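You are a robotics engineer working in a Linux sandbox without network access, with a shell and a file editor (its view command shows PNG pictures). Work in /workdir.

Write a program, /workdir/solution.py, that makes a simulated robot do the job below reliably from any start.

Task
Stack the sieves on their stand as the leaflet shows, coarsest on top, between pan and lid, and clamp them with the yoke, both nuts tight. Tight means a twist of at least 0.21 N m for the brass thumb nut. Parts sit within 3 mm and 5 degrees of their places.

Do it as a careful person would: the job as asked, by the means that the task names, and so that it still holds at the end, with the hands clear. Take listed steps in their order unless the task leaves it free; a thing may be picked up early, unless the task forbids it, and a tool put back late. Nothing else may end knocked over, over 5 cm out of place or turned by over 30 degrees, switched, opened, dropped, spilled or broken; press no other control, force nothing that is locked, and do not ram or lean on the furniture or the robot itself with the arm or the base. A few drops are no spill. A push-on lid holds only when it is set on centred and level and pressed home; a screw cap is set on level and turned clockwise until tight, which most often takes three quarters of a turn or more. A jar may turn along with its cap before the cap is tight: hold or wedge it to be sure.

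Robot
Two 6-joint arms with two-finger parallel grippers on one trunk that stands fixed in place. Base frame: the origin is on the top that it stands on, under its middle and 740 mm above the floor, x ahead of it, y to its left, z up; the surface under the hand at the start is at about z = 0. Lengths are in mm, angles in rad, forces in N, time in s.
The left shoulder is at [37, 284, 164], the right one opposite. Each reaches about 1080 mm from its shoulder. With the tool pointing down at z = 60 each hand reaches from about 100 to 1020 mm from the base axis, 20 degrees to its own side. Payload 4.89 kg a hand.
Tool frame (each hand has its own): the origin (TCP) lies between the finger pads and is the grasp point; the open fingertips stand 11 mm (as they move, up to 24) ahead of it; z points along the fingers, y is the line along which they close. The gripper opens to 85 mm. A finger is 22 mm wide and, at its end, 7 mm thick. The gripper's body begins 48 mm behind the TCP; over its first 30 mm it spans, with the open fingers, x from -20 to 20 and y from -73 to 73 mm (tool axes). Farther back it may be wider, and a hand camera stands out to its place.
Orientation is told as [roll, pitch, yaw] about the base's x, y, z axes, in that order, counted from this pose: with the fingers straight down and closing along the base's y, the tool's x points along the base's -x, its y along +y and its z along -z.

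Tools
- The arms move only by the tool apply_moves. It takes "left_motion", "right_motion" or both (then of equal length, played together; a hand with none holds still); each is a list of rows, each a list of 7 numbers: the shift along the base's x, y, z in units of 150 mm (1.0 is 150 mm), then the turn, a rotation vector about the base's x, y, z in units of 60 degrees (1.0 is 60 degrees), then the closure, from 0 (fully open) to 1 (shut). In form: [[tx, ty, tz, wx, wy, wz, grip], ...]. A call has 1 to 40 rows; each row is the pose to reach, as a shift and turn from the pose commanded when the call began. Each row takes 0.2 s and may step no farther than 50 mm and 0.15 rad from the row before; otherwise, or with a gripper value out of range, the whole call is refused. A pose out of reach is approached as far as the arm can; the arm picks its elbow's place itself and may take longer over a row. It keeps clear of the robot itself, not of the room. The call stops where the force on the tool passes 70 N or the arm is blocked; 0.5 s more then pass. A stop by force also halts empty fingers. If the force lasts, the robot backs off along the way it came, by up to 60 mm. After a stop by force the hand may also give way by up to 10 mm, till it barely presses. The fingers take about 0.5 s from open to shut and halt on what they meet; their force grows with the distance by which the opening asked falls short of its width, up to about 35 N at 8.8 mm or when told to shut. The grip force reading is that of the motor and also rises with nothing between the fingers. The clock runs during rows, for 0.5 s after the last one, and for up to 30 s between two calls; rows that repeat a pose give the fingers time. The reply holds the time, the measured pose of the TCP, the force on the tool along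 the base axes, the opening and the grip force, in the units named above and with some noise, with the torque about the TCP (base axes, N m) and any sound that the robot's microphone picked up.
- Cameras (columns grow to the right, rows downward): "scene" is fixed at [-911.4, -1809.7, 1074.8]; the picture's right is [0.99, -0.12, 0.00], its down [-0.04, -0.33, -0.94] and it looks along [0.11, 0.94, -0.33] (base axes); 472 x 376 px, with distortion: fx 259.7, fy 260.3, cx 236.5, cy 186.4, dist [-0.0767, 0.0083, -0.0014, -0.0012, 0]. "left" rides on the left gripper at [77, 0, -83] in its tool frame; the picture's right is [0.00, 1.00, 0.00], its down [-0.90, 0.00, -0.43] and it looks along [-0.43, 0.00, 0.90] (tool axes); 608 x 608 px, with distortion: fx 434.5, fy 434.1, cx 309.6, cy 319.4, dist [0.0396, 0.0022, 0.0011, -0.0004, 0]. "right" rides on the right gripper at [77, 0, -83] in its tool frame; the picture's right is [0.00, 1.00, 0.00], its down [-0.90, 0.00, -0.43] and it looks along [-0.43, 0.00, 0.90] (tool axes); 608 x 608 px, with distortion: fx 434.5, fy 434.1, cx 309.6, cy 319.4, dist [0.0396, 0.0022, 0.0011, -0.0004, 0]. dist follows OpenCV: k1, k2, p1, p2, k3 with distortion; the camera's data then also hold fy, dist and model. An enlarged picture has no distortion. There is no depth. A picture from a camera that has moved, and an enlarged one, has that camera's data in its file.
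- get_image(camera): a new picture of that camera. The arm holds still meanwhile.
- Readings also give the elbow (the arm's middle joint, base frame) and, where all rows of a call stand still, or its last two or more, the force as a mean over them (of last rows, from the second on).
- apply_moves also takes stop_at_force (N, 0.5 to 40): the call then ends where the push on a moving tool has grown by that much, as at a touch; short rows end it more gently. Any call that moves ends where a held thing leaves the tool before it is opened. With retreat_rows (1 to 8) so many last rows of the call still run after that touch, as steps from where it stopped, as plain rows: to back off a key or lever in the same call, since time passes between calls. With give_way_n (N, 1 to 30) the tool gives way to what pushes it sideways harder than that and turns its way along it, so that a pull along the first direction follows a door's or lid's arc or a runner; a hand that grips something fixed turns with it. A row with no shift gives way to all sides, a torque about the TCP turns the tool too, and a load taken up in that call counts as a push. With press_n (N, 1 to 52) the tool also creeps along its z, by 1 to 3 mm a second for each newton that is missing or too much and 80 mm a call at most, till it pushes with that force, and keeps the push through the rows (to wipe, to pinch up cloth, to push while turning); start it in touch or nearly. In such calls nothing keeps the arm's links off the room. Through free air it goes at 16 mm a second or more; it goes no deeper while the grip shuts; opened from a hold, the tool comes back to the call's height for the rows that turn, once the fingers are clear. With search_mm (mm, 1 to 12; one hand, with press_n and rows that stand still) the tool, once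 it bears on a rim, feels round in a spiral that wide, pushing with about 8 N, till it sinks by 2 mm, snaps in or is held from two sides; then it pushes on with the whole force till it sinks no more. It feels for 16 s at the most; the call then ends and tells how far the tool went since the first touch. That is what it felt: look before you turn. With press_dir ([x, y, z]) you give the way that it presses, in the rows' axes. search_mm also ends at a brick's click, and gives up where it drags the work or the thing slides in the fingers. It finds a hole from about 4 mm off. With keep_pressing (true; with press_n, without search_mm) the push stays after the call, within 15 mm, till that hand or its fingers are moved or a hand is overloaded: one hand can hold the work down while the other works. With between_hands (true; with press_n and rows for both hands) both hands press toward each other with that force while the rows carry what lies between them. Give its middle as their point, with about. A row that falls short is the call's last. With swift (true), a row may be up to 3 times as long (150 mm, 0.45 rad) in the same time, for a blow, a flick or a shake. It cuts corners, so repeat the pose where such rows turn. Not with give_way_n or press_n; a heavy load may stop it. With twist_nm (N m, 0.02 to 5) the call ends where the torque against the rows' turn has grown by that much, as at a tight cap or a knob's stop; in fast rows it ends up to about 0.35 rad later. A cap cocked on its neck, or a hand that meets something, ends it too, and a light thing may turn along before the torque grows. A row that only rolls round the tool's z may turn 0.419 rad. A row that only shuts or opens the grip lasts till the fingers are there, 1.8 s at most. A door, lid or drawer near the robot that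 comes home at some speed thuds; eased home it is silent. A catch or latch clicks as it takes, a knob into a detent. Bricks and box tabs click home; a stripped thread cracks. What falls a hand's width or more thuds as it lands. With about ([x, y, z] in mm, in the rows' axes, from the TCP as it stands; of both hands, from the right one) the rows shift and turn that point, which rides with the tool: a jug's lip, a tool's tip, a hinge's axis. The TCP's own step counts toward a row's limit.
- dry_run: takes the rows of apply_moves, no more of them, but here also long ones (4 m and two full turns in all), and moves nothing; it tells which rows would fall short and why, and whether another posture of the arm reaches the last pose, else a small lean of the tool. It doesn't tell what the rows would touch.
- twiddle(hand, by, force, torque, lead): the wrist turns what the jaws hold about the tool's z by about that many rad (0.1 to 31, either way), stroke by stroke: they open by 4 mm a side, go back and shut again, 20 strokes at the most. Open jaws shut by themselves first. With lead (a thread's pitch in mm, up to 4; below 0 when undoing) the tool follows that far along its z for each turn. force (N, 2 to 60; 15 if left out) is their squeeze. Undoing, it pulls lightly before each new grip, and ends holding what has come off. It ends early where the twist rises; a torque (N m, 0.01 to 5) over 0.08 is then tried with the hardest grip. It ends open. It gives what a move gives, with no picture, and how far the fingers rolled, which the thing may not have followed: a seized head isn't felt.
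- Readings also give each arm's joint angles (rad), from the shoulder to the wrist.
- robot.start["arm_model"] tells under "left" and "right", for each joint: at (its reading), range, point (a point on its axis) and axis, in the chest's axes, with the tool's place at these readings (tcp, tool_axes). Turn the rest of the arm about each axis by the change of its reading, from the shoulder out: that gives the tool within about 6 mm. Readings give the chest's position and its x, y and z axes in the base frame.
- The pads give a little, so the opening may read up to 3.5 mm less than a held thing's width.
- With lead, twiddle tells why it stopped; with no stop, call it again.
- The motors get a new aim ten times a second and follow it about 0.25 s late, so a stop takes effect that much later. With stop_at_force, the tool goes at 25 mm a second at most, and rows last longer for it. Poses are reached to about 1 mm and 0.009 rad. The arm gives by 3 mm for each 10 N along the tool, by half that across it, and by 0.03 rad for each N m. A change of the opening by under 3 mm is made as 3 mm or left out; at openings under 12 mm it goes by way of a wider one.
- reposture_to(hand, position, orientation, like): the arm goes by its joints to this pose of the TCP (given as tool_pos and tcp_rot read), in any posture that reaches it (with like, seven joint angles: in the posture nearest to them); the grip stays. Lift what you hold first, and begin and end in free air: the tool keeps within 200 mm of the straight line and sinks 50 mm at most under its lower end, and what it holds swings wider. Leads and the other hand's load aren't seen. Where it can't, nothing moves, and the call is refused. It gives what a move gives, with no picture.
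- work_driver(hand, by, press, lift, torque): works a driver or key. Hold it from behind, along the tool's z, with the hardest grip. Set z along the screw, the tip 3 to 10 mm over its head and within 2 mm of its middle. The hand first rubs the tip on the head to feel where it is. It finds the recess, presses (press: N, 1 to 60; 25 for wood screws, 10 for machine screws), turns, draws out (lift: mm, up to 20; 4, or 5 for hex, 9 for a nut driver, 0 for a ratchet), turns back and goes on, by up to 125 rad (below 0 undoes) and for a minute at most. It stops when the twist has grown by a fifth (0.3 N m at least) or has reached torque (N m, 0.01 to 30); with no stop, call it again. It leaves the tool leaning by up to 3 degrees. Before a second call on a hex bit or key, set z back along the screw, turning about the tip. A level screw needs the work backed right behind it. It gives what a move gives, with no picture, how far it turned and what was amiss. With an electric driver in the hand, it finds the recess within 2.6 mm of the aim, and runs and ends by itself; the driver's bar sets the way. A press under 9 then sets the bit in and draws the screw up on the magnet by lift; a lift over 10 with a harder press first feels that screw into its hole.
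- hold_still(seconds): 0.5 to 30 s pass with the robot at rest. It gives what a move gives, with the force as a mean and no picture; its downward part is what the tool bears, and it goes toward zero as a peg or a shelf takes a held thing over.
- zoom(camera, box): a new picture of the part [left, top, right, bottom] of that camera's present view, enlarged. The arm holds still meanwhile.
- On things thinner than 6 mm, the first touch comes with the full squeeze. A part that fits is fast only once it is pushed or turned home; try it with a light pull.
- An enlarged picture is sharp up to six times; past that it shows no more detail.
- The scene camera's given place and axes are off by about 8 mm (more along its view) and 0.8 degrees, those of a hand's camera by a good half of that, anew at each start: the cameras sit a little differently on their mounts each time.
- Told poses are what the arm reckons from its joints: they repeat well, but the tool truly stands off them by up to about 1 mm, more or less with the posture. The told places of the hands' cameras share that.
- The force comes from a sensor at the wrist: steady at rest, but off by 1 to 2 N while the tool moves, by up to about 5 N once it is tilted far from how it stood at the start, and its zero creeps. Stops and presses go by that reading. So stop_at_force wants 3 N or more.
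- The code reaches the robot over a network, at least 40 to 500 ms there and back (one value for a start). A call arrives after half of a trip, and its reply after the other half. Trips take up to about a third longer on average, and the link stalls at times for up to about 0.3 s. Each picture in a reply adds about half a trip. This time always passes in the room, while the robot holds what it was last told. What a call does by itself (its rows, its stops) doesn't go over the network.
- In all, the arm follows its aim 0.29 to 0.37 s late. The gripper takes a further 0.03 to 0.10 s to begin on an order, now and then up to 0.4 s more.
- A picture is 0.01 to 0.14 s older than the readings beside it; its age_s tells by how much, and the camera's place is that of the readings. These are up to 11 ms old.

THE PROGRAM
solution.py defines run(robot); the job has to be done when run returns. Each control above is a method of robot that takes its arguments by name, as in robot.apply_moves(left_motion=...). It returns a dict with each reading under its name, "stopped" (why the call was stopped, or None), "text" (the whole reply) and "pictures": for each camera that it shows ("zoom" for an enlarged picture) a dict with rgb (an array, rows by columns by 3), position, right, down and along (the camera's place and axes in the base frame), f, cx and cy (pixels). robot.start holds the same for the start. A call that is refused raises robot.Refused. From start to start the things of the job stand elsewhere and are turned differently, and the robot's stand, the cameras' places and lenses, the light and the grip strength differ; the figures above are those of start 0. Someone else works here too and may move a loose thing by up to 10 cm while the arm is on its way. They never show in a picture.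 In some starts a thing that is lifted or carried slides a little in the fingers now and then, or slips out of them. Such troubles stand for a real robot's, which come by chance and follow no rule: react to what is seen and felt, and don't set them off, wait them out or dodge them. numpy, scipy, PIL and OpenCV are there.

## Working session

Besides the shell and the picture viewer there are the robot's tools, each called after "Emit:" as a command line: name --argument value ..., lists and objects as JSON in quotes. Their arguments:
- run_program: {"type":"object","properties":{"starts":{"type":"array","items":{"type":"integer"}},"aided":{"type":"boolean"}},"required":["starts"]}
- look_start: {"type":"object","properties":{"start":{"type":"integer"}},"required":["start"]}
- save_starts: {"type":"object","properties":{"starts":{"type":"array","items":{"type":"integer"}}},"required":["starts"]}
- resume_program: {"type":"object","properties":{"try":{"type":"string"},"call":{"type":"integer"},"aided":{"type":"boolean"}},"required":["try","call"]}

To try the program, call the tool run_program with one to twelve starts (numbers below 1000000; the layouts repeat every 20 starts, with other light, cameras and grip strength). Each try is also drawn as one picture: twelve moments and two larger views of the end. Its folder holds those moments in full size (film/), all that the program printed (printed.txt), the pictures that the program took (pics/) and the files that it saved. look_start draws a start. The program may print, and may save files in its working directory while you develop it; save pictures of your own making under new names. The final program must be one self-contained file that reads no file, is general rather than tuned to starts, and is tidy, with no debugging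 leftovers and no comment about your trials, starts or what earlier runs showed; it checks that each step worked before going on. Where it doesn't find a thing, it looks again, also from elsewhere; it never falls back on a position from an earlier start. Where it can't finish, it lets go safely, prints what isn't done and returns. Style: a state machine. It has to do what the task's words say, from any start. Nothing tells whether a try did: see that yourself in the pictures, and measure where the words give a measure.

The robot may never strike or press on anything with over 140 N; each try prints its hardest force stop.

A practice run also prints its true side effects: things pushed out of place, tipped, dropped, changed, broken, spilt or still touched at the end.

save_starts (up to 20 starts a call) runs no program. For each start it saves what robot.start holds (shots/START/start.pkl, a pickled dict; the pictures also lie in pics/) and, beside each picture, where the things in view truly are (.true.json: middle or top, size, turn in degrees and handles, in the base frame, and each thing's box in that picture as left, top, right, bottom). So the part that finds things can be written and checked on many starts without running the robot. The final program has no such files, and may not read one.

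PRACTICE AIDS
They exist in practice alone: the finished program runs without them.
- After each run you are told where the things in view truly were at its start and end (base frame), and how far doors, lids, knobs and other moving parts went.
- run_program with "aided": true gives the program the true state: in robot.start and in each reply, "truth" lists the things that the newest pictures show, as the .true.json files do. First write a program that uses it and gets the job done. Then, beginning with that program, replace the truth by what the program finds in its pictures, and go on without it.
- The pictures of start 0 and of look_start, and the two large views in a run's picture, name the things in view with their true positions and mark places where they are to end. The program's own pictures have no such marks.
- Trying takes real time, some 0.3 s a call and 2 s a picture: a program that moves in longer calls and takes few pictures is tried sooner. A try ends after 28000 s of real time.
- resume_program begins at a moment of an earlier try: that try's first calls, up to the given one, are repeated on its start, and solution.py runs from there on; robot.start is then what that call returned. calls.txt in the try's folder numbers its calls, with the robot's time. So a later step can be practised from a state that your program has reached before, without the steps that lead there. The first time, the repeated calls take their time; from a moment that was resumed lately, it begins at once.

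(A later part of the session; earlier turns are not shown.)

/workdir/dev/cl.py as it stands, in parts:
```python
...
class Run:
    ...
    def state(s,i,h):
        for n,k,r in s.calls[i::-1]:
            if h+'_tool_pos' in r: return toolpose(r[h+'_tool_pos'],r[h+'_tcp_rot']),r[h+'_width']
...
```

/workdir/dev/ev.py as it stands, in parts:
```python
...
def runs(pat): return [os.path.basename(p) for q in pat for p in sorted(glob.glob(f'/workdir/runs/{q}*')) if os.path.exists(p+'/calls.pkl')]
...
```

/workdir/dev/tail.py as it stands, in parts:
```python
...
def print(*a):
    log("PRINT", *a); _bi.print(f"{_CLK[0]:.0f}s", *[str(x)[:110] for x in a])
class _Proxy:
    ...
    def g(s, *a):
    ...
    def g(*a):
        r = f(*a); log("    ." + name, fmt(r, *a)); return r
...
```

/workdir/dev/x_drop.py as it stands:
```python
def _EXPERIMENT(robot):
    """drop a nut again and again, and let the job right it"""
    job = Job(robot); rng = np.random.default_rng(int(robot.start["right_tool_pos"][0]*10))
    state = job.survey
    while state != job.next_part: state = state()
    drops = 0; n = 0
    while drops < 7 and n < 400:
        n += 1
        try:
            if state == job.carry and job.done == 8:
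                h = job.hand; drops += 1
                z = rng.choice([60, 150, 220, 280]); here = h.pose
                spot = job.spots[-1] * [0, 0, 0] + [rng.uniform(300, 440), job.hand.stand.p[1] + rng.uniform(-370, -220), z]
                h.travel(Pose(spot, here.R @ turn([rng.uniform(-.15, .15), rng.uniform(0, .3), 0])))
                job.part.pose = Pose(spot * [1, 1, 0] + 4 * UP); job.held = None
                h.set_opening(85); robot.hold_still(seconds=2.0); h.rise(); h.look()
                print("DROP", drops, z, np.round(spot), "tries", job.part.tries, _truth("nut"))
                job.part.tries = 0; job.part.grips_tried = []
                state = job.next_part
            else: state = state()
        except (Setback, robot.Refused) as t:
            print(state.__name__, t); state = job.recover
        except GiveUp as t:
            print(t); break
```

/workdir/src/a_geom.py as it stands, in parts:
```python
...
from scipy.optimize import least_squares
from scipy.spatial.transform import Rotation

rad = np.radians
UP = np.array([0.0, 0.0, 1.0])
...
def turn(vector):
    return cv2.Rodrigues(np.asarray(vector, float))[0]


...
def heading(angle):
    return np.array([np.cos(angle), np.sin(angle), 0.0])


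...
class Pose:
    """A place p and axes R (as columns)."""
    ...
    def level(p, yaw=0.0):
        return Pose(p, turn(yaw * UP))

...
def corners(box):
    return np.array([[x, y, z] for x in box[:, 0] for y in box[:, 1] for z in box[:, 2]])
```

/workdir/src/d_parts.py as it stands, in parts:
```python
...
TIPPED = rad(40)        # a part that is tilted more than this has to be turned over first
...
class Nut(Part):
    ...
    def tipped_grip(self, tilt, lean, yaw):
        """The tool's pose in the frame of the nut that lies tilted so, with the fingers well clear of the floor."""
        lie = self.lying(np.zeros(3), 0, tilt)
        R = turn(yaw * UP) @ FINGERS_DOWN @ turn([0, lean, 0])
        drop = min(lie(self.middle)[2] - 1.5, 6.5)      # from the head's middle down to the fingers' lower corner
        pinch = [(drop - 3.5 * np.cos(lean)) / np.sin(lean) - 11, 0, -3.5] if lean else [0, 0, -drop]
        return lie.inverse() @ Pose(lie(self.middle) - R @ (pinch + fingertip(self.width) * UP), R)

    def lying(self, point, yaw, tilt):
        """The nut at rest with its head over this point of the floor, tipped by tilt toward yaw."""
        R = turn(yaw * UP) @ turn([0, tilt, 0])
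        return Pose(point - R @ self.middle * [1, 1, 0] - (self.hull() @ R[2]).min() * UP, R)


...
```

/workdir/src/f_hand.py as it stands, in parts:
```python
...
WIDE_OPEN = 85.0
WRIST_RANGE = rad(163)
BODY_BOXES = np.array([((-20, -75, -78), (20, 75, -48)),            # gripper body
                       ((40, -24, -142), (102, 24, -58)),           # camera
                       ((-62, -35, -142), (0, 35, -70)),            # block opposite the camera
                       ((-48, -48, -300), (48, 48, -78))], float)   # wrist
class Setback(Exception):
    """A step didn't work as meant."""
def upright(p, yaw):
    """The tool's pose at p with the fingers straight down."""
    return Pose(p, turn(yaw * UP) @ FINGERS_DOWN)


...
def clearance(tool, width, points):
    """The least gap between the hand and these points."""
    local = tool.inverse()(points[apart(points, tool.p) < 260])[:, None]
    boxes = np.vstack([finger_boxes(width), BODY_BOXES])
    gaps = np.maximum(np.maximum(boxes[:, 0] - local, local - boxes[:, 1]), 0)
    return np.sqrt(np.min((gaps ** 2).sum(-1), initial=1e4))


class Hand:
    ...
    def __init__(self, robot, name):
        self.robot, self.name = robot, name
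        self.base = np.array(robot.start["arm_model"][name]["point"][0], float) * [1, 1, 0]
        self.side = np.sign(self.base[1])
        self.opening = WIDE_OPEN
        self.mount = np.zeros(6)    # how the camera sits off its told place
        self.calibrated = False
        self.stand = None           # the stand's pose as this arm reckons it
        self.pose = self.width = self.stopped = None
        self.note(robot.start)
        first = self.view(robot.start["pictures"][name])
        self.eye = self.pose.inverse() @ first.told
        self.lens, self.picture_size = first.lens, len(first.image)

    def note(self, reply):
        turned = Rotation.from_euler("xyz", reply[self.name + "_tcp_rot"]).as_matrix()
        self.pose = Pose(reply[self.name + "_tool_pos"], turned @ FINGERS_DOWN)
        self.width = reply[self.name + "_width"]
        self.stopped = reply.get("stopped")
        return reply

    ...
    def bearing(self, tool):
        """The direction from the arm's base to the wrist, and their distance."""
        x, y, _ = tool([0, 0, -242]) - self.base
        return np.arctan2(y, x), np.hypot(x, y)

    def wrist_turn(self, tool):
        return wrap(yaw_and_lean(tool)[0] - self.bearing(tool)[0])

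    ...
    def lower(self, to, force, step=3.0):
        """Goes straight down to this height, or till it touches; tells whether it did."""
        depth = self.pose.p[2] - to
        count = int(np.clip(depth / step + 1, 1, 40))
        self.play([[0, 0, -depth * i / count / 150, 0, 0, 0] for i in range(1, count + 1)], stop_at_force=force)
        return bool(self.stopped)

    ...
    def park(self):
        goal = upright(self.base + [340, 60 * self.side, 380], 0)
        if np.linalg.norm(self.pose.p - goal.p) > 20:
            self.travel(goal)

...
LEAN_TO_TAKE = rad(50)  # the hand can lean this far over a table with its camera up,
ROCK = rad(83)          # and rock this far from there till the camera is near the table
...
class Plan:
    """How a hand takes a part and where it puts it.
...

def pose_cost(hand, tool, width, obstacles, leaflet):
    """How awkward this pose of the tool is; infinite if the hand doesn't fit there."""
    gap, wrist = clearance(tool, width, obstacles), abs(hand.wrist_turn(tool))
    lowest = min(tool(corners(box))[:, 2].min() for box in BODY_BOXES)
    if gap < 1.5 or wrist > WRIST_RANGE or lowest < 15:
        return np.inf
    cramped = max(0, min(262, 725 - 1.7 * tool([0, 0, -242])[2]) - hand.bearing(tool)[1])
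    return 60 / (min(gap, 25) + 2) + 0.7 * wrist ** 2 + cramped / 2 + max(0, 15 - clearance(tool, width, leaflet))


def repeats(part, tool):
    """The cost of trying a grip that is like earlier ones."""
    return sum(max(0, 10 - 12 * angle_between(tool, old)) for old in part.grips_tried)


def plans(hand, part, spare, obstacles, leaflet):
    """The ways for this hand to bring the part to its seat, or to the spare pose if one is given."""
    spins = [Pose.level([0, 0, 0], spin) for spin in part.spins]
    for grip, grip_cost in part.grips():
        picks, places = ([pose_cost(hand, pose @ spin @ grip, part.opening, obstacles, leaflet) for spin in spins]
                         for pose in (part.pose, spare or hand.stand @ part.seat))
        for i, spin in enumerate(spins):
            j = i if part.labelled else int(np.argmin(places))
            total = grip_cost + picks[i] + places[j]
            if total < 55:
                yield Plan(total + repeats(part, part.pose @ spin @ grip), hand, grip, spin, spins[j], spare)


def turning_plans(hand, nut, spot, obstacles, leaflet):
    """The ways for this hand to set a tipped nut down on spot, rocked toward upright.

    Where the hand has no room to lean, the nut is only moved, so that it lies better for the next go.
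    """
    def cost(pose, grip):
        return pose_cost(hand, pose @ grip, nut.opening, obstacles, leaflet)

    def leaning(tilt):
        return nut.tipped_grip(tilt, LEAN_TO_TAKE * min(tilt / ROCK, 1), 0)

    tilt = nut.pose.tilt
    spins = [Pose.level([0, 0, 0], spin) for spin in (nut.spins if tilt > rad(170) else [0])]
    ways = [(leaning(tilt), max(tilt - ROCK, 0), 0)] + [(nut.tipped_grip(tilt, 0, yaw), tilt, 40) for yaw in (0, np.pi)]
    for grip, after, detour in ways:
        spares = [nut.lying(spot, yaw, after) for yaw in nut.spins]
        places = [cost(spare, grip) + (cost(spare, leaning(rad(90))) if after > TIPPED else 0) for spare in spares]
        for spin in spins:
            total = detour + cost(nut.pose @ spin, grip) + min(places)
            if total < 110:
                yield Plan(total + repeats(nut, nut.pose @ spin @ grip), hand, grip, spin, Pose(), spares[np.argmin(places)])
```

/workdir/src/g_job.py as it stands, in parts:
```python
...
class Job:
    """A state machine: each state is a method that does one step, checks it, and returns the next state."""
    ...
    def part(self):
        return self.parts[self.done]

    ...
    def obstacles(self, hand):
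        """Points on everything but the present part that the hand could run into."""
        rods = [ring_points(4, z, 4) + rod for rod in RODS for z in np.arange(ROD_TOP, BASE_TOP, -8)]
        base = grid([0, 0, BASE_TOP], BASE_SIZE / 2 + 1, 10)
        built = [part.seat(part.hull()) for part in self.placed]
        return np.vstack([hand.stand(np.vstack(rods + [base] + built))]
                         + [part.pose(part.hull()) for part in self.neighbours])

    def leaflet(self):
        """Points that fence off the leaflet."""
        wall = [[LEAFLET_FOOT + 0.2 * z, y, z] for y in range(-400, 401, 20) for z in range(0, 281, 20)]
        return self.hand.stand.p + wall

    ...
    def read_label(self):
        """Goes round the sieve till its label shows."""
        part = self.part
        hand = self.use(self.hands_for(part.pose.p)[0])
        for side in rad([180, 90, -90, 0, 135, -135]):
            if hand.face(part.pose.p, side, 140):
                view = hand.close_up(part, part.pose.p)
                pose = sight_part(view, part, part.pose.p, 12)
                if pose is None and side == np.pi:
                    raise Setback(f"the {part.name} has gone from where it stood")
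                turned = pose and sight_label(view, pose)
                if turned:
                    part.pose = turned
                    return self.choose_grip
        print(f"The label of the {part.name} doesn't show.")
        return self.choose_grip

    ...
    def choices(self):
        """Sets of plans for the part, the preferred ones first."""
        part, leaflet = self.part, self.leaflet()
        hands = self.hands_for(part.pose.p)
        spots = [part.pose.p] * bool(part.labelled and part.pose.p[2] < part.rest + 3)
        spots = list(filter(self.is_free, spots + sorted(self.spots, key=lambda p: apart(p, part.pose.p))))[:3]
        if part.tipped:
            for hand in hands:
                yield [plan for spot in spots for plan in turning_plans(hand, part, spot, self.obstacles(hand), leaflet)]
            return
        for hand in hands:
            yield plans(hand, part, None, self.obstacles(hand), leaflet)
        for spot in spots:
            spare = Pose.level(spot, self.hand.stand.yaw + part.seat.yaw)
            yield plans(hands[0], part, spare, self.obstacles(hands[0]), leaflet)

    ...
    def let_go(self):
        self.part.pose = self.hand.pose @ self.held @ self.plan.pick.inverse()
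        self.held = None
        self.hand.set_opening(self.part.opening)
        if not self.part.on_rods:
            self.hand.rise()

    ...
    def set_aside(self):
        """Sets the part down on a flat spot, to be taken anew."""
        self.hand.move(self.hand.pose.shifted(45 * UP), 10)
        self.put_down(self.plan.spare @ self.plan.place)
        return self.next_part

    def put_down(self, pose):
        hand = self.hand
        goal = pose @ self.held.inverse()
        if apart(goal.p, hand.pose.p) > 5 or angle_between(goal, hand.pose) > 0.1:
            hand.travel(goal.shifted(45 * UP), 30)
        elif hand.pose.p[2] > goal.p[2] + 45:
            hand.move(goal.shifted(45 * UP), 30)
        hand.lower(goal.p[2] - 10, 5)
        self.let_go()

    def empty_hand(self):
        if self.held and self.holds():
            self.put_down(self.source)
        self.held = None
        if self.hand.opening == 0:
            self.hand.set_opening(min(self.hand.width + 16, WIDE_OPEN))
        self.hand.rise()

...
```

View /workdir/runs/018_start107/film.png

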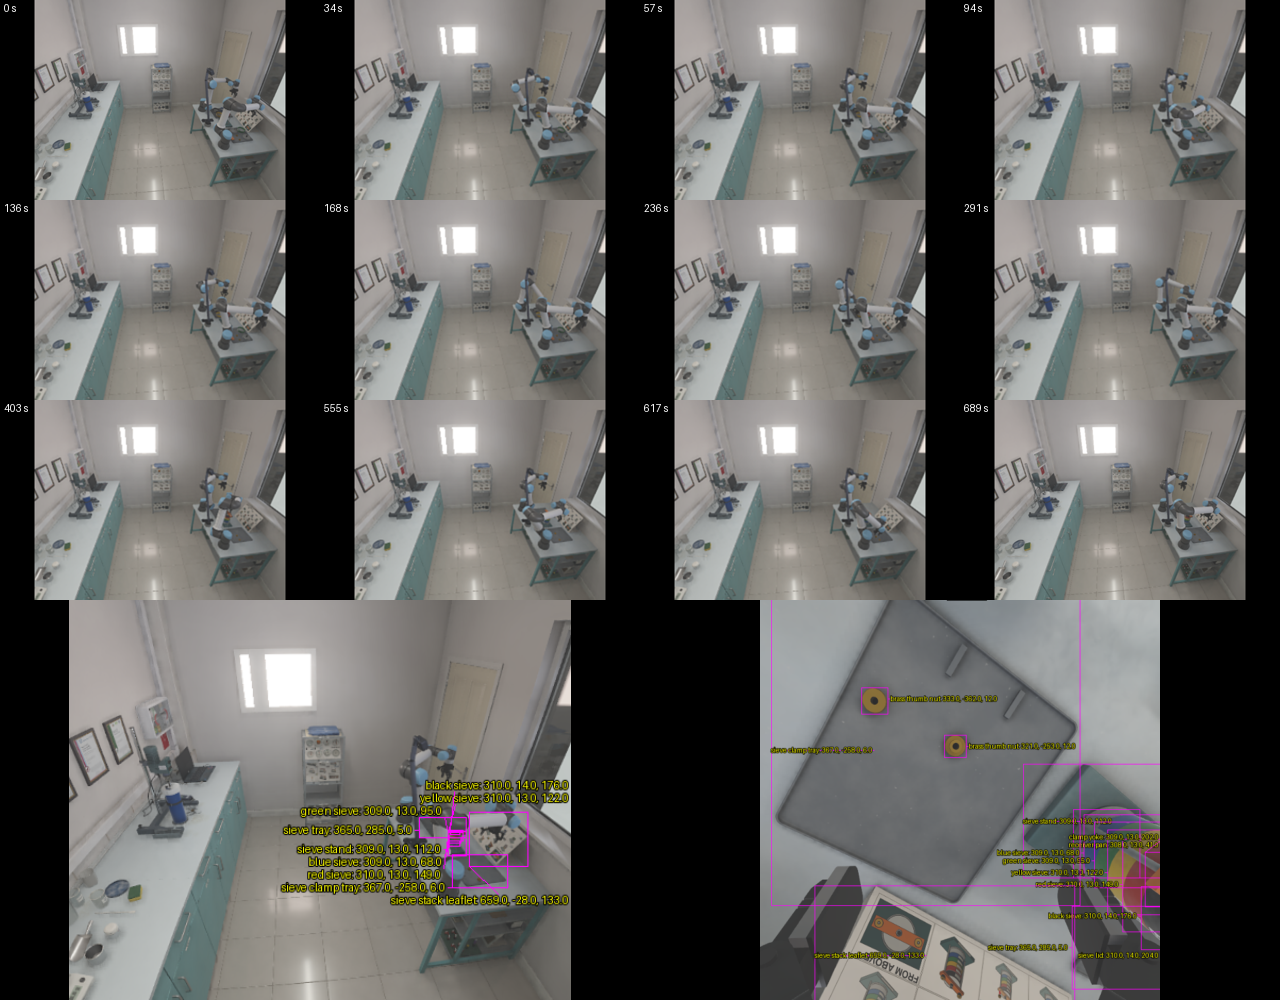

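```bash
cd /workdir && export OMP_NUM_THREADS=1 && python3 - <<'E'
s=open('src/f_hand.py').read()
s=s.replace('''    def wrist_turn(self, tool):''','''    def links(self, tool):
        """Points along the arm's middle line, from the shoulder to the wrist, with the elbow up."""
        bearing, distance = self.bearing(tool)
        ahead = heading(bearing + self.side * np.arcsin(min(ARM_OFFSET / distance, 1)))
        inward = self.side * ARM_OFFSET * np.cross(ahead, UP)
        back = np.cross(np.cross(UP, ahead), tool.R[:, 2])
        wrist = tool([0, 0, -WRIST_TO_TCP])
        knuckle = wrist + WRIST_LINK * back / np.linalg.norm(back)
        way = knuckle - inward - self.base
        span = np.linalg.norm(way)
        bend = np.arccos(np.clip((UPPER_ARM ** 2 + span ** 2 - FOREARM ** 2) / (2 * UPPER_ARM * span), -1, 1))
        elbow = self.base + turn(bend * np.cross(ahead, UP)) @ way * UPPER_ARM / span
        joints = self.base + inward, elbow + inward, elbow, knuckle - inward, knuckle, wrist
        return np.vstack([np.linspace(a, b, 10) for a, b in zip(joints, joints[1:])])

    def wrist_turn(self, tool):''')
s=s.replace('''        self.base = np.array(robot.start["arm_model"][name]["point"][0], float) * [1, 1, 0]
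''','''        self.base = np.add(robot.start["arm_model"][name]["point"][0], robot.start["chest position"])
''')
s=s.replace("tool([0, 0, -242])","tool([0, 0, -WRIST_TO_TCP])")
s=s.replace("WRIST_RANGE = rad(163)\n","WRIST_RANGE = rad(163)\nUPPER_ARM, FOREARM, ARM_OFFSET, WRIST_LINK, WRIST_TO_TCP, ARM_RADIUS = 425.0, 392.0, 134.0, 100.0, 242.0, 50.0\n")
s=s.replace("upright(self.base + [340, 60 * self.side, 380], 0)","upright([self.base[0] + 340, self.base[1] + 60 * self.side, 380], 0)")
open('src/f_hand.py','w').write(s)
E
cat > dev/t37.py <<'E'
exec(open('/workdir/dev/ev.py').read().split("if __name__")[0])
from scipy.spatial.distance import cdist
class Rb: pass
for name in runs(sys.argv[1:]):
    R=Run(name); rb=Rb(); rb.start=R.start; job=Job(rb); G=[]
    for i,(n,k,r) in enumerate(R.calls):
        nt=R.notes[i]
        if n!='apply_moves' or not nt or not nt['stand'] or nt['done']>9: continue
        nt=R.note(i); h=[x for x in job.hands if x.name==nt['hand']][0]; h.stand=nt['stand']; job.hand=h; job.done=nt['done']
        if h.name+'_motion' not in k: continue
        tool=R.state(i,h.name)[0]; L=h.links(tool)
        D=cdist(L,job.obstacles(h)); D2=cdist(L,job.leaflet())
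        G.append((round(D.min()),i,nt['state'],nt['done'],int(D.min(1).argmin()),round(D2.min()),round(min(np.linalg.norm(L[10]-r[h.name+'_elbow']),np.linalg.norm(L[20]-r[h.name+'_elbow']))),r['stopped'] and r['stopped'][30:70]))
    print(name,sorted(G)[:2],'leaflet',min(g[5] for g in G),'elbow err',max(g[6] for g in G))
print([t for t in R.start['truth'] if 'leaflet' in t['name'] or 'tray' in t['name']], R.start['chest position'])
E
python3 dev/t37.py 018 017_start11
```

```text
018_start106 [(114, 91, 'seat', 0, 33, 297, 6, ' the force on the tool changed by as muc'), (115, 92, 'seat', 0, 33, 298, 7, None)] leaflet 125 elbow err 8
018_start107 [(51, 348, 'set_aside', 8, 39, 110, 6, None), (52, 349, 'set_aside', 8, 39, 110, 7, ' the arm was blocked (forearm on somethi')] leaflet 10 elbow err 8
017_start110 [(85, 159, 'seat', 0, 37, 223, 7, ' the force on the tool changed by as muc'), (85, 160, 'seat', 0, 37, 223, 7, None)] leaflet 130 elbow err 8
017_start111 [(112, 91, 'seat', 0, 33, 300, 7, ': the force on the tool changed by as mu'), (112, 92, 'seat', 0, 33, 300, 7, None)] leaflet 130 elbow err 8
017_start112 [(110, 80, 'grip', 0, 49, 281, 7, None), (110, 81, 'grip', 0, 49, 281, 7, None)] leaflet 118 elbow err 8
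017_start113 [(87, 125, 'seat', 0, 41, 199, 7, ': the force on the tool changed by as mu'), (89, 151, 'seat', 0, 38, 199, 7, ' the force on the tool changed by as muc')] leaflet 115 elbow err 9
017_start114 [(118, 106, 'grip', 0, 49, 256, 7, None), (118, 107, 'grip', 0, 49, 256, 7, None)] leaflet 127 elbow err 8
017_start115 [(82, 93, 'seat', 0, 37, 222, 7, ': the force on the tool changed by as mu'), (82, 94, 'seat', 0, 37, 222, 7, None)] leaflet 126 elbow err 8
017_start116 [(117, 80, 'grip', 0, 49, 279, 7, None), (117, 81, 'grip', 0, 49, 278, 7, None)] leaflet 105 elbow err 8
017_start117 [(114, 81, 'grip', 0, 49, 282, 7, None), (115, 82, 'grip', 0, 49, 282, 7, None)] leaflet 126 elbow err 8
[{'name': 'sieve stack leaflet', 'centre': [659.0, -27.0, 133.0], 'size': [420.0, 193.0, 265.0], 'yaw': -88.0, 'tilt': 0, 'foot_top_z': [0.0, 265.0]}, {'name': 'sieve tray', 'centre': [365.0, 235.0, 5.0], 'size': [280.0, 320.0, 10.0], 'yaw': -90.0, 'tilt': 0, 'foot_top_z': [0.0, 10.0]}, {'name': 'sieve clamp tray', 'centre': [365.0, -315.0, 6.0], 'size': [280.0, 320.0, 11.0], 'yaw': -90.0, 'tilt': 0, 'foot_top_z': [0.0, 11.0]}] [0.1, -0.0, 164.0]
```

```bash
cd /workdir && export OMP_NUM_THREADS=1 && python3 - <<'E'
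s=open('src/f_hand.py').read()
old=s[s.index("def pose_cost("):s.index("def repeats(")]
new='''def pose_cost(hand, tool, width, obstacles, leaflet):
    """How awkward this pose of the tool is; infinite if the hand or its arm doesn't fit there."""
    wrist, lowest = abs(hand.wrist_turn(tool)), min(tool(corners(box))[:, 2].min() for box in BODY_BOXES)
    cramped = max(0, min(262, 725 - 1.7 * tool([0, 0, -WRIST_TO_TCP])[2]) - hand.bearing(tool)[1])
    if wrist > WRIST_RANGE or lowest < 15 or cramped > 70:
        return np.inf
    links = hand.links(tool)
    gap, arm_gap = clearance(tool, width, obstacles), cdist(links, obstacles).min() - ARM_RADIUS
    leaflet_gap = min(clearance(tool, width, leaflet), cdist(links, leaflet).min() - ARM_RADIUS)
    if gap < 1.5 or arm_gap < 5:
        return np.inf
    return 60 / (min(gap, arm_gap / 2, 25) + 2) + 0.7 * wrist ** 2 + cramped / 2 + 2 * max(0, 15 - leaflet_gap)


'''
s=s.replace(old,new).replace("242.0, 50.0","242.0, 62.0")
s=s.replace("            if total < 55:","            if total < 80:")
open('src/f_hand.py','w').write(s)
s=open('src/a_geom.py').read()
s=s.replace("from scipy.spatial.transform","from scipy.spatial.distance import cdist\nfrom scipy.spatial.transform")
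open('src/a_geom.py','w').write(s)
s=open('src/g_job.py').read()
s=s.replace('''        self.put_down(self.plan.spare @ self.plan.place)
        return self.next_part

    def put_down(self, pose):
''','''        if not self.bring_down(self.plan.spare @ self.plan.place):
            raise Setback(f"something is in the way of the {self.part.name}")
        self.let_go()
        return self.next_part

    def bring_down(self, pose):
        """Lowers the held part toward pose till it bears; tells whether it got there."""
''')
s=s.replace('''        hand.lower(goal.p[2] - 10, 5)
        self.let_go()
''','''        hand.lower(goal.p[2] - 10, 5)
        return hand.pose.p[2] < goal.p[2] + 12
''')
s=s.replace('''            self.put_down(self.source)
''','''            self.bring_down(self.source)
            self.let_go()
''')
s=s.replace('''            for hand in hands:
                yield [plan for spot in spots for plan in turning_plans(hand, part, spot, self.obstacles(hand), leaflet)]
            return''','''            for hand in hands:
                for spot in spots:
                    yield turning_plans(hand, part, spot, self.obstacles(hand), leaflet)
            return''')
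open('src/g_job.py','w').write(s)
E
cat > dev/t38.py <<'E'
exec(open('/workdir/dev/ev.py').read().split("if __name__")[0])
# which plan would be chosen now, against the logged one; and coverage for tipped nuts
class Rb: pass
import time
def job_of(R):
    rb=Rb(); rb.start=R.start; job=Job(rb); n=R.note([i for i,x in enumerate(R.notes) if x and x['state']=='find'][0])
    for h in job.hands: h.stand=n['stand']
    st=eval([l for l in R.log if 'TAKE_STOCK' in l][-1].split('pan ',1)[1].split(' T ')[0])
    for p,(_,x) in zip(job.parts,st): p.pose=x and Pose.level(x,np.pi/2*isinstance(p,Yoke))
    job.spots=[p.pose.p for p in job.parts if p.pose and isinstance(p,Dish)]
    return job
if __name__=='__main__':
  for name in runs(sys.argv[1:]):
    R=Run(name); job=job_of(R); out=[]; seen=set(); t=time.time()
    for i,n in enumerate(R.notes):
        if n and n['state']=='choose_grip' and n['done'] not in seen:
            seen.add(n['done']); n=R.note(i); job.done=n['done']; job.part.pose=n['pose']
            for k,c in enumerate(job.choices()):
                c=sorted(c,key=lambda p:p.cost)
                if c: out.append((k,round(c[0].cost),len(c))); break
            else: out.append(None)
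    print(name,out,round(time.time()-t))
E
python3 dev/t38.py 017_start11 016_start10
```

```text
017_start110 [(0, 6, 100), (0, 9, 14), (0, 7, 14), (0, 7, 14), (0, 6, 76), (0, 6, 79), (0, 5, 56), (0, 6, 6), (0, 7, 125), (0, 7, 123)] 5
017_start111 [(0, 6, 110), (0, 10, 15), (0, 7, 14), (0, 7, 15), (0, 6, 77), (0, 6, 81), (0, 5, 56), (0, 6, 8), (0, 8, 115), (0, 8, 124)] 5
017_start112 [(0, 6, 106), (0, 9, 14), (0, 7, 13), (0, 7, 14), (0, 6, 76), (0, 6, 79), (0, 5, 56), (0, 6, 6), (0, 7, 122), (0, 8, 122)] 5
017_start113 [(0, 6, 109), (0, 10, 14), (0, 7, 13), (0, 7, 14), (0, 6, 75), (0, 10, 51), (0, 5, 55), (0, 6, 6), (0, 13, 101), (0, 13, 109)] 5
017_start114 [(0, 6, 110), (0, 9, 14), (0, 7, 16), (0, 7, 14), (0, 6, 76), (0, 6, 80), (0, 5, 55), (0, 8, 8), (0, 8, 122), (0, 7, 122)] 5
017_start115 [(0, 7, 97), (0, 10, 15), (0, 7, 14), (0, 7, 15), (0, 6, 77), (0, 6, 79), (0, 5, 56), (0, 6, 6), (0, 8, 119), (0, 8, 122)] 5
017_start116 [(0, 6, 108), (0, 10, 14), (0, 7, 14), (0, 7, 14), (0, 6, 76), (0, 6, 79), (0, 11, 51), (0, 6, 6), (0, 8, 117), (0, 7, 118)] 5
017_start117 [(0, 6, 109), (0, 9, 14), (0, 7, 16), (0, 11, 8), (0, 6, 76), (0, 6, 80), (0, 5, 56), (0, 6, 6), (0, 8, 119), (0, 7, 123)] 7
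016_start100 [(0, 6, 108), (0, 9, 14), (0, 7, 13), (0, 7, 14), (0, 6, 76), (0, 6, 79), (0, 5, 56), (0, 6, 6), (0, 8, 116), (0, 7, 125)] 6
016_start101 [(0, 6, 93), (0, 9, 14), (0, 7, 16), (0, 7, 14), (0, 6, 76), (0, 6, 80), (0, 5, 55), (0, 8, 9), (0, 8, 118), (0, 7, 123)] 6
016_start102 [(0, 6, 108), (0, 10, 14), (0, 7, 13), (0, 7, 14), (0, 6, 73), (0, 6, 75), (0, 5, 54), (0, 6, 7), (0, 8, 120), (0, 8, 122)] 7
016_start104 [(0, 7, 95), (0, 9, 14), (0, 7, 13), (0, 7, 14), (0, 6, 76), (0, 6, 79), (0, 5, 56), (0, 6, 6), (0, 8, 118), (0, 7, 122)] 5
016_start105 [(0, 6, 110), (0, 9, 14), (0, 7, 15), (0, 7, 14), (0, 6, 76), (0, 6, 80), (0, 5, 55), (0, 12, 7), (0, 8, 116), (0, 7, 123)] 6
016_start109 [(0, 7, 90), (0, 9, 14), (0, 7, 15), (0, 7, 14), (0, 8, 61), (0, 6, 79), (0, 5, 55), (0, 6, 6), (0, 8, 119), (0, 7, 119)] 6
```

```bash
cd /workdir && export OMP_NUM_THREADS=1 && python3 - <<'E'
s=open('src/g_job.py').read()
s=s.replace('''        """Goes round the sieve till its label shows."""''','''        """Goes round the sieve till a label shows; of its two, which are opposite, the nearer is to face the front."""''')
s=s.replace('''                    part.pose = turned
''','''                    part.pose = turned @ Pose.level([0, 0, 0], np.pi * (turned.R[:, 0] @ hand.stand.R[:, 0] < 0))
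''')
s=s.replace("for side in rad([180, 90, -90, 0, 135, -135]):","for side in rad([180, 135, -135, 90, -90, 0]):")
open('src/g_job.py','w').write(s)
E
cat > dev/t39.py <<'E'
exec(open('/workdir/dev/t38.py').read().split("if __name__==")[0])
rng=np.random.default_rng(0)
for name in ('017_start113','017_start110'):
    R=Run(name); job=job_of(R); job.done=9; nut=job.part; st=job.hand.stand.p; print(name,st)
    for k in range(22):
        p=st+[rng.uniform(-170,200),rng.uniform(-480,-110),0]; tilt=rng.choice([43,90,90,180]); yaw=rng.uniform(-3.14,3.14)*(tilt<180)
        nut.pose=nut.lying(p,yaw,rad(tilt)); t=time.time(); res=None
        for j,c in enumerate(job.choices()):
            c=sorted(c,key=lambda p:p.cost)
            if c: res=(j,c[0].hand.name,round(c[0].cost),len(c),'->',round(np.degrees(c[0].spare.tilt)),np.round(c[0].spare.p)); break
        print(np.round(p-st),tilt,round(np.degrees(yaw)),res,round(time.time()-t,1))
E
python3 dev/t39.py
```

```text
017_start113 [255.33379498  10.97727228   0.        ]
[  66. -380.    0.] 90 -174 (0, 'right', 49, 1, '->', 90, array([ 275., -186.,   19.])) 0.6
[ 131. -142.    0.] 43 38 (0, 'right', 47, 2, '->', 43, array([ 404., -196.,    9.])) 0.6
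[ 100. -279.    0.] 90 114 (0, 'right', 52, 2, '->', 90, array([ 423., -196.,   18.])) 0.6
[-169. -163.    0.] 180 0 (0, 'right', 12, 16, '->', 97, array([ 288., -200.,   21.])) 0.8
[ 100. -415.    0.] 43 15 (0, 'right', 45, 2, '->', 0, array([ 412., -196.,    4.])) 0.6
[ -59. -324.    0.] 180 0 (0, 'right', 12, 17, '->', 97, array([ 288., -200.,   21.])) 0.5
[-124. -232.    0.] 90 42 (0, 'right', 74, 2, '->', 90, array([ 271., -204.,   19.])) 0.6
[ -28. -111.    0.] 90 173 None 2.8
[  84. -239.    0.] 180 0 (0, 'right', 13, 13, '->', 97, array([ 288., -200.,   21.])) 0.7
[-120. -213.    0.] 90 9 (0, 'right', 7, 3, '->', 7, array([ 277., -196.,    6.])) 0.5
[ -55. -300.    0.] 90 156 (0, 'right', 30, 3, '->', 7, array([ 277., -196.,    6.])) 0.4
[ -38. -269.    0.] 180 0 (0, 'right', 12, 17, '->', 97, array([ 288., -200.,   21.])) 0.7
[  50. -355.    0.] 180 0 (0, 'right', 12, 18, '->', 97, array([ 288., -200.,   21.])) 0.7
[ -86. -249.    0.] 90 -150 (0, 'right', 73, 2, '->', 90, array([ 275., -186.,   19.])) 0.5
[ 138. -189.    0.] 90 135 (0, 'right', 52, 2, '->', 90, array([ 423., -196.,   18.])) 0.6
[-148. -356.    0.] 43 -126 (3, 'left', 9, 1, '->', 0, array([ 278., -196.,    5.])) 2.4
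[  -3. -185.    0.] 90 -161 (0, 'right', 49, 2, '->', 90, array([ 275., -186.,   19.])) 0.6
[ -20. -407.    0.] 43 -147 (3, 'left', 10, 1, '->', 0, array([ 278., -196.,    5.])) 1.9
[  45. -369.    0.] 180 0 (0, 'right', 12, 19, '->', 97, array([ 288., -200.,   21.])) 0.5
[ 179. -345.    0.] 90 -142 (0, 'right', 31, 2, '->', 7, array([ 411., -197.,    5.])) 0.4
[  63. -137.    0.] 90 164 None 2.4
[  15. -323.    0.] 90 43 (0, 'right', 6, 2, '->', 7, array([ 277., -196.,    6.])) 0.4
017_start110 [317.84100438 -33.07206131   0.        ]
[ 198. -129.    0.] 43 93 (0, 'right', 36, 3, '->', 0, array([ 461., -236.,    4.])) 0.4
[  14. -284.    0.] 90 103 (0, 'right', 50, 2, '->', 90, array([ 319., -227.,   19.])) 0.5
[ -17. -208.    0.] 90 155 (0, 'right', 7, 3, '->', 7, array([ 325., -234.,    6.])) 0.5
[-127. -210.    0.] 90 154 (0, 'right', 7, 3, '->', 7, array([ 325., -234.,    6.])) 0.4
[ 188. -475.    0.] 43 173 (0, 'right', 73, 1, '->', 43, array([ 457., -242.,    9.])) 0.4
[ 184. -425.    0.] 180 0 (0, 'right', 45, 22, '->', 97, array([ 464., -226.,   20.])) 0.5
[ 159. -176.    0.] 43 -96 (0, 'right', 37, 3, '->', 0, array([ 461., -236.,    4.])) 0.4
[ 127. -138.    0.] 90 -84 (0, 'right', 6, 3, '->', 7, array([ 460., -237.,    5.])) 0.5
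[  29. -316.    0.] 43 -165 (0, 'right', 50, 1, '->', 43, array([ 331., -241.,   10.])) 0.4
[ 101. -253.    0.] 180 0 (0, 'right', 45, 14, '->', 97, array([ 464., -226.,   20.])) 0.6
[  96. -474.    0.] 43 5 (0, 'right', 11, 3, '->', 0, array([ 461., -236.,    4.])) 0.4
[ 174. -456.    0.] 180 0 (0, 'right', 44, 22, '->', 97, array([ 464., -226.,   20.])) 0.5
[-145. -353.    0.] 43 168 (3, 'left', 12, 1, '->', 0, array([ 326., -235.,    5.])) 1.6
[  38. -384.    0.] 90 -93 (0, 'right', 7, 3, '->', 7, array([ 325., -234.,    6.])) 0.4
[ 159. -396.    0.] 43 -76 (0, 'right', 35, 3, '->', 0, array([ 461., -236.,    4.])) 0.4
[  47. -275.    0.] 43 111 (0, 'right', 8, 3, '->', 0, array([ 326., -235.,    5.])) 0.4
[  37. -373.    0.] 90 114 (0, 'right', 7, 3, '->', 7, array([ 325., -234.,    6.])) 0.4
[  62. -125.    0.] 90 -47 (0, 'right', 58, 2, '->', 7, array([ 325., -234.,    6.])) 0.4
[  34. -260.    0.] 43 -128 (0, 'right', 26, 3, '->', 0, array([ 326., -235.,    5.])) 0.4
[ -20. -143.    0.] 180 0 (0, 'right', 15, 9, '->', 97, array([ 336., -239.,   21.])) 0.6
[ 134. -326.    0.] 180 0 (0, 'right', 45, 20, '->', 97, array([ 464., -226.,   20.])) 0.5
[ -35. -451.    0.] 180 0 (0, 'right', 13, 21, '->', 97, array([ 336., -239.,   21.])) 0.5
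```

```bash
cd /workdir && export OMP_NUM_THREADS=1 && python3 - <<'E'
s=open('src/g_job.py').read()
s=s.replace('''            for hand in hands:
                for spot in spots:
                    yield turning_plans(hand, part, spot, self.obstacles(hand), leaflet)
            return''','''            for hand in hands:
                yield turning_plans(hand, part, spots, self.obstacles(hand), leaflet)
            return''')
open('src/g_job.py','w').write(s)
s=open('src/f_hand.py').read()
s=s[:s.index("def turning_plans(")]+'''def turning_plans(hand, nut, spots, obstacles, leaflet):
    """The ways for this hand to set a tipped nut down on one of these spots, rocked toward upright.

    Where the hand has no room to lean, the nut is only moved, so that it lies better for the next go.
    """
    def cost(pose, grip):
        return pose_cost(hand, pose @ grip, nut.opening, obstacles, leaflet)

    def rocking(tilt):
        return nut.tipped_grip(tilt, LEAN_TO_TAKE * min(tilt / ROCK, 1), 0)

    tilt = nut.pose.tilt
    spins = [Pose.level([0, 0, 0], spin) for spin in (nut.spins if tilt > rad(170) else [0])]
    moves = [(nut.tipped_grip(tilt, lean, yaw), tilt, 25) for lean, yaw in ((0, 0), (0, np.pi), (rad(40), np.pi))]
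    for grip, after, detour in [(rocking(tilt), max(tilt - ROCK, 0), 0)] + moves:
        spares = [nut.lying(spot, yaw, after) for spot in spots for yaw in nut.spins]
        next_grip = after > TIPPED and rocking(after)
        places = [cost(spare, grip) + (cost(spare, next_grip) if next_grip else 0) for spare in spares]
        for spin in spins:
            total = detour + cost(nut.pose @ spin, grip) + min(places, default=np.inf)
            if total < 110:
                spare = spares[np.argmin(places)]
                yield Plan(total + repeats(nut, nut.pose @ spin @ grip), hand, grip, spin, Pose(), spare)
'''
open('src/f_hand.py','w').write(s)
s=open('dev/x_drop.py').read()
s=s.replace("turn([rng.uniform(-.15, .15), rng.uniform(0, .3), 0])","turn([rng.uniform(-.2, .2), rng.uniform(.5, 1.1), 0])").replace("[60, 150, 220, 280]","[70, 110, 150, 220]")
s=s.replace("spot = job.spots[-1] * [0, 0, 0] + [rng.uniform(300, 440), job.hand.stand.p[1] + rng.uniform(-370, -220), z]","spot = job.hand.stand.p + [rng.uniform(30, 120), rng.uniform(-340, -240) * -h.side, z]; here = upright(spot, 0)")
s=s.replace("drops < 7","drops < 9").replace("n < 400","n < 600")
s=s.replace("if state == job.carry and job.done == 8:","if state == job.carry and job.done == 8 and drops < 8:").replace("while drops < 9 and","while state and")
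open('dev/x_drop.py','w').write(s)
E
python3 dev/t39.py | cut -c1-100 | awk 'NR%3==0'; sh dev/build.sh dev/x_drop.py
```

```text
[ 131. -142.    0.] 43 38 (0, 'right', 32, 2, '->', 43, array([ 272., -200.,   10.])) 1.6
[ 100. -415.    0.] 43 15 (0, 'right', 32, 2, '->', 43, array([ 272., -200.,   10.])) 1.5
[ -28. -111.    0.] 90 173 None 3.2
[ -55. -300.    0.] 90 156 (0, 'right', 29, 4, '->', 7, array([ 411., -197.,    5.])) 1.9
[ -86. -249.    0.] 90 -150 (0, 'right', 36, 3, '->', 90, array([ 287., -202.,   19.])) 1.6
[  -3. -185.    0.] 90 -161 (0, 'right', 34, 3, '->', 90, array([ 275., -186.,   19.])) 1.5
[ 179. -345.    0.] 90 -142 (0, 'right', 31, 3, '->', 7, array([ 411., -197.,    5.])) 1.4
017_start110 [317.84100438 -33.07206131   0.        ]
[ -17. -208.    0.] 90 155 (0, 'right', 6, 4, '->', 7, array([ 460., -237.,    5.])) 1.9
[ 184. -425.    0.] 180 0 (0, 'right', 14, 97, '->', 97, array([ 335., -241.,   21.])) 2.1
[  29. -316.    0.] 43 -165 (0, 'right', 34, 2, '->', 43, array([ 324., -228.,   10.])) 1.8
[ 174. -456.    0.] 180 0 (0, 'right', 12, 98, '->', 97, array([ 335., -241.,   21.])) 1.9
[ 159. -396.    0.] 43 -76 (0, 'right', 35, 4, '->', 0, array([ 461., -236.,    4.])) 1.5
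[  62. -125.    0.] 90 -47 (0, 'right', 45, 2, '->', 90, array([ 325., -224.,   19.])) 1.5
[ 134. -326.    0.] 180 0 (0, 'right', 14, 95, '->', 97, array([ 335., -241.,   21.])) 2.0
1660 solution.py
```

Emit:
run_program --starts '[106,107,116]' --aided true

```text
start 106: the program ran to its end; ended at 1082 s after 1674 calls; force stops 0; side effects: sv nut0 was dropped, not set down; sv nut1 was dropped, not set down; picture: runs/019_start106/film.png
truly, at the start (base frame, mm): sieve stand middle [319.0, -25.0, 112.0], turned -92.0 degrees; receiver pan middle [328.0, -246.0, 22.0], turned -93.0 degrees; blue sieve middle [437.0, 303.0, 22.0], turned -120.0 degrees; green sieve middle [462.0, -252.0, 22.0], turned -106.0 degrees; yellow sieve middle [297.0, 167.0, 22.0], turned -86.0 degrees; red sieve middle [437.0, 167.0, 22.0], turned -69.0 degrees; black sieve middle [297.0, 303.0, 22.0], turned -52.0 degrees; sieve lid middle [463.0, -398.0, 23.0], turned 162.0 degrees; clamp yoke middle [232.0, -310.0, 17.0], turned -93.0 degrees; sieve clamp tray middle [363.0, -315.0, 6.0], turned -93.0 degrees; sieve stack leaflet middle [645.0, -44.0, 133.0], turned -89.0 degrees; sieve tray middle [365.0, 235.0, 5.0], turned -90.0 degrees
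truly, at the end (base frame, mm): sieve stand middle [319.0, -25.0, 112.0], turned -92.0 degrees; receiver pan middle [319.0, -24.0, 41.0], turned -45.0 degrees; blue sieve middle [319.0, -24.0, 68.0], turned -92.0 degrees; green sieve middle [319.0, -24.0, 95.0], turned -92.0 degrees; yellow sieve middle [319.0, -24.0, 122.0], turned -92.0 degrees; red sieve middle [319.0, -23.0, 149.0], turned -90.0 degrees; black sieve middle [319.0, -23.0, 176.0], turned -92.0 degrees; sieve lid middle [319.0, -24.0, 204.0], turned -140.0 degrees; clamp yoke middle [318.0, -25.0, 202.0], turned -93.0 degrees; brass thumb nut middle [222.0, -202.0, 18.0], turned 159.0 degrees; sieve stack leaflet middle [645.0, -44.0, 133.0], turned -89.0 degrees; sieve tray middle [365.0, 235.0, 5.0], turned -90.0 degrees; sieve clamp tray middle [363.0, -315.0, 6.0], turned -93.0 degrees
truly, parts that move: card tray right inner wall turns from 90 (shut) to 0 (open) degrees: 0 at the start, 0 to 0 on the way, 0 at the end
401s DROP 1 150 [ 371. -359.  150.] tries 1 [([231.0, -379.0, 12.0], 135.0, 180), ([322.0, -432.0, 12.0], -127.0, 0)]
430s DROP 2 110 [ 436. -347.  110.] tries 1 [([231.0, -379.0, 12.0], 135.0, 180), ([378.0, -363.0, 12.0], -14.0, 180)]
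546s DROP 3 150 [ 411. -313.  150.] tries 3 [([231.0, -379.0, 12.0], 135.0, 180), ([236.0, -314.0, 12.0], 47.0, 0)]
577s DROP 4 70 [ 368. -278.   70.] tries 1 [([231.0, -379.0, 12.0], 135.0, 180), ([353.0, -285.0, 12.0], 8.0, 0)]
603s DROP 5 150 [ 406. -313.  150.] tries 1 [([231.0, -379.0, 12.0], 135.0, 180), ([387.0, -316.0, 12.0], -11.0, 0)]
627s DROP 6 220 [ 415. -295.  220.] tries 1 [([231.0, -379.0, 12.0], 135.0, 180), ([150.0, -405.0, 8.0], -164.0, 180)]
743s DROP 7 220 [ 396. -281.  220.] tries 3 [([284.0, -288.0, 12.0], 30.0, 0), ([150.0, -405.0, 8.0], -164.0, 180)]
775s DROP 8 110 [ 422. -353.  110.] tries 1 [([222.0, -202.0, 18.0], 159.0, 90), ([150.0, -405.0, 8.0], -164.0, 180)]
782s choose_grip no grip on the first nut is in reach
811s choose_grip no grip on the first nut is in reach
842s choose_grip no grip on the first nut is in reach
873s choose_grip no grip on the first nut is in reach
905s choose_grip no grip on the first nut is in reach
938s choose_grip no grip on the first nut is in reach
970s choose_grip no grip on the first nut is in reach
1002s choose_grip no grip on the first nut is in reach
1034s choose_grip no grip on the first nut is in reach
1067s choose_grip no grip on the first nut is in reach
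1067s The first nut won't go into its place.

start 107: the program ran to its end; ended at 1358 s after 854 calls; force stops 0; side effects: none; picture: runs/019_start107/film.png
truly, at the start (base frame, mm): sieve stand middle [309.0, 13.0, 112.0], turned -92.0 degrees; receiver pan middle [326.0, -192.0, 22.0], turned -88.0 degrees; blue sieve middle [437.0, 353.0, 22.0], turned -120.0 degrees; green sieve middle [460.0, -186.0, 22.0], turned -101.0 degrees; yellow sieve middle [297.0, 217.0, 22.0], turned -86.0 degrees; red sieve middle [437.0, 217.0, 22.0], turned -69.0 degrees; black sieve middle [297.0, 353.0, 22.0], turned -52.0 degrees; sieve lid middle [465.0, -322.0, 23.0], turned -88.0 degrees; clamp yoke middle [236.0, -263.0, 17.0], turned -88.0 degrees; sieve stack leaflet middle [659.0, -28.0, 133.0], turned -92.0 degrees; sieve clamp tray middle [367.0, -258.0, 6.0], turned -88.0 degrees; sieve tray middle [365.0, 285.0, 5.0], turned -90.0 degrees
truly, at the end (base frame, mm): sieve stand middle [309.0, 13.0, 112.0], turned -92.0 degrees; receiver pan middle [309.0, 13.0, 41.0], turned -41.0 degrees; blue sieve middle [310.0, 12.0, 68.0], turned -92.0 degrees; green sieve middle [310.0, 12.0, 95.0], turned -92.0 degrees; yellow sieve middle [310.0, 13.0, 122.0], turned -91.0 degrees; red sieve middle [310.0, 13.0, 149.0], turned -91.0 degrees; black sieve middle [310.0, 13.0, 176.0], turned -91.0 degrees; sieve lid middle [310.0, 14.0, 204.0], turned -42.0 degrees; clamp yoke middle [309.0, 13.0, 202.0], turned -92.0 degrees; brass thumb nut middle [307.0, -59.0, 217.0], turned 64.0 degrees; brass thumb nut middle [226.0, -258.0, 17.0], turned -9.0 degrees; sieve clamp tray middle [367.0, -258.0, 6.0], turned -88.0 degrees; sieve tray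 middle [365.0, 285.0, 5.0], turned -90.0 degrees; sieve stack leaflet middle [659.0, -28.0, 133.0], turned -92.0 degrees
truly, parts that move: card tray right inner wall turns from 90 (shut) to 0 (open) degrees: 0 at the start, 0 to 0 on the way, 0 at the end
321s inspect the black sieve sits 2.3 mm and 2 degrees off
468s DROP 1 150 [ 413. -293.  150.] tries 1 [([345.0, -294.0, 12.0], 163.0, 180), ([333.0, -362.0, 12.0], 92.0, 0)]
594s DROP 2 70 [ 365. -249.   70.] tries 3 [([361.0, -240.0, 17.0], 79.0, 90), ([333.0, -362.0, 12.0], 92.0, 0)]
702s DROP 3 150 [ 342. -321.  150.] tries 3 [([256.0, -373.0, 12.0], 146.0, 0), ([333.0, -362.0, 12.0], 92.0, 0)]
731s DROP 4 70 [ 347. -291.   70.] tries 1 [([256.0, -373.0, 12.0], 146.0, 0), ([226.0, -258.0, 17.0], -9.0, 90)]
766s DROP 5 70 [ 416. -253.   70.] tries 1 [([357.0, -240.0, 12.0], -1.0, 180), ([226.0, -258.0, 17.0], -9.0, 90)]
899s DROP 6 150 [ 394. -236.  150.] tries 3 [([387.0, -247.0, 17.0], 98.0, 90), ([226.0, -258.0, 17.0], -9.0, 90)]
1008s DROP 7 220 [ 385. -260.  220.] tries 3 [([361.0, -256.0, 12.0], -119.0, 0), ([226.0, -258.0, 17.0], -9.0, 90)]
1039s DROP 8 110 [ 367. -287.  110.] tries 1 [([342.0, -283.0, 12.0], -170.0, 0), ([226.0, -258.0, 17.0], -9.0, 90)]
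1221s choose_grip no grip on the second nut is in reach
1236s choose_grip no grip on the second nut is in reach
1251s choose_grip no grip on the second nut is in reach
1265s choose_grip no grip on the second nut is in reach
1279s choose_grip no grip on the second nut is in reach
1293s choose_grip no grip on the second nut is in reach
1307s choose_grip no grip on the second nut is in reach
1322s choose_grip no grip on the second nut is in reach
1337s choose_grip no grip on the second nut is in reach
1351s choose_grip no grip on the second nut is in reach
1351s The second nut won't go into its place.

start 116: the program ran to its end; ended at 1475 s after 1051 calls; force stops 0; side effects: sv nut0 was dropped, not set down; sv nut1 was dropped, not set down; picture: runs/019_start116/film.png
truly, at the start (base frame, mm): sieve stand middle [305.0, -40.0, 112.0], turned -90.0 degrees; receiver pan middle [328.0, -253.0, 22.0], turned -91.0 degrees; blue sieve middle [437.0, 303.0, 22.0], turned -120.0 degrees; green sieve middle [462.0, -255.0, 22.0], turned -104.0 degrees; yellow sieve middle [297.0, 167.0, 22.0], turned -86.0 degrees; red sieve middle [437.0, 167.0, 22.0], turned -69.0 degrees; black sieve middle [297.0, 303.0, 22.0], turned -52.0 degrees; sieve lid middle [471.0, -410.0, 23.0], turned -50.0 degrees; clamp yoke middle [234.0, -319.0, 17.0], turned -91.0 degrees; sieve stack leaflet middle [640.0, -40.0, 133.0], turned -90.0 degrees; sieve tray middle [365.0, 235.0, 5.0], turned -90.0 degrees; sieve clamp tray middle [365.0, -321.0, 6.0], turned -91.0 degrees
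truly, at the end (base frame, mm): sieve stand middle [305.0, -40.0, 112.0], turned -90.0 degrees; receiver pan middle [305.0, -40.0, 41.0], turned -40.0 degrees; blue sieve middle [306.0, -40.0, 68.0], turned -90.0 degrees; green sieve middle [306.0, -41.0, 95.0], turned -89.0 degrees; yellow sieve middle [306.0, -40.0, 122.0], turned -89.0 degrees; red sieve middle [306.0, -40.0, 149.0], turned -89.0 degrees; black sieve middle [306.0, -40.0, 176.0], turned -90.0 degrees; sieve lid middle [306.0, -40.0, 204.0], turned 9.0 degrees; clamp yoke middle [305.0, -40.0, 202.0], turned -90.0 degrees; brass thumb nut middle [218.0, -298.0, 15.0], turned 20.0 degrees; brass thumb nut middle [305.0, -112.0, 217.0], turned 24.0 degrees; sieve tray middle [365.0, 235.0, 5.0], turned -90.0 degrees; sieve clamp tray middle [365.0, -321.0, 6.0], turned -91.0 degrees; sieve stack leaflet middle [640.0, -40.0, 133.0], turned -90.0 degrees
truly, parts that move: card tray right inner wall turns from 90 (shut) to 0 (open) degrees: 0 at the start, 0 to 0 on the way, 0 at the end
161s approach the green sieve isn't where it was
410s DROP 1 70 [ 356. -363.   70.] tries 1 [([332.0, -357.0, 12.0], 27.0, 0), ([315.0, -419.0, 12.0], 75.0, 0)]
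434s DROP 2 220 [ 343. -285.  220.] tries 1 [([322.0, -278.0, 12.0], 7.0, 0), ([315.0, -419.0, 12.0], 75.0, 0)]
459s DROP 3 150 [ 351. -370.  150.] tries 1 [([307.0, -331.0, 12.0], 91.0, 180), ([315.0, -419.0, 12.0], 75.0, 0)]
573s DROP 4 110 [ 362. -287.  110.] tries 3 [([340.0, -292.0, 12.0], 121.0, 0), ([315.0, -419.0, 12.0], 75.0, 0)]
598s DROP 5 220 [ 356. -329.  220.] tries 1 [([218.0, -298.0, 16.0], 20.0, 162), ([315.0, -419.0, 12.0], 75.0, 0)]
627s DROP 6 150 [ 425. -347.  150.] tries 1 [([218.0, -298.0, 16.0], 20.0, 162), ([423.0, -438.0, 12.0], 159.0, 0)]
656s DROP 7 70 [ 398. -350.   70.] tries 1 [([218.0, -298.0, 16.0], 20.0, 162), ([380.0, -346.0, 15.0], 144.0, 44)]
717s DROP 8 150 [ 338. -357.  150.] tries 2 [([218.0, -298.0, 16.0], 20.0, 162), ([354.0, -279.0, 17.0], 52.0, 90)]
739s set_aside the move was stopped in row 8 (right hand): the held thing left the tool; the commanded pose is now the measur
1018s choose_grip no grip on the second nut is in reach
1090s choose_grip no grip on the second nut is in reach
1136s choose_grip no grip on the second nut is in reach
1183s choose_grip no grip on the second nut is in reach
1227s choose_grip no grip on the second nut is in reach
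1286s choose_grip no grip on the second nut is in reach
1336s choose_grip no grip on the second nut is in reach
1386s choose_grip no grip on the second nut is in reach
1428s choose_grip no grip on the second nut is in reach
1475s choose_grip no grip on the second nut is in reach
1475s The second nut won't go into its place.
```

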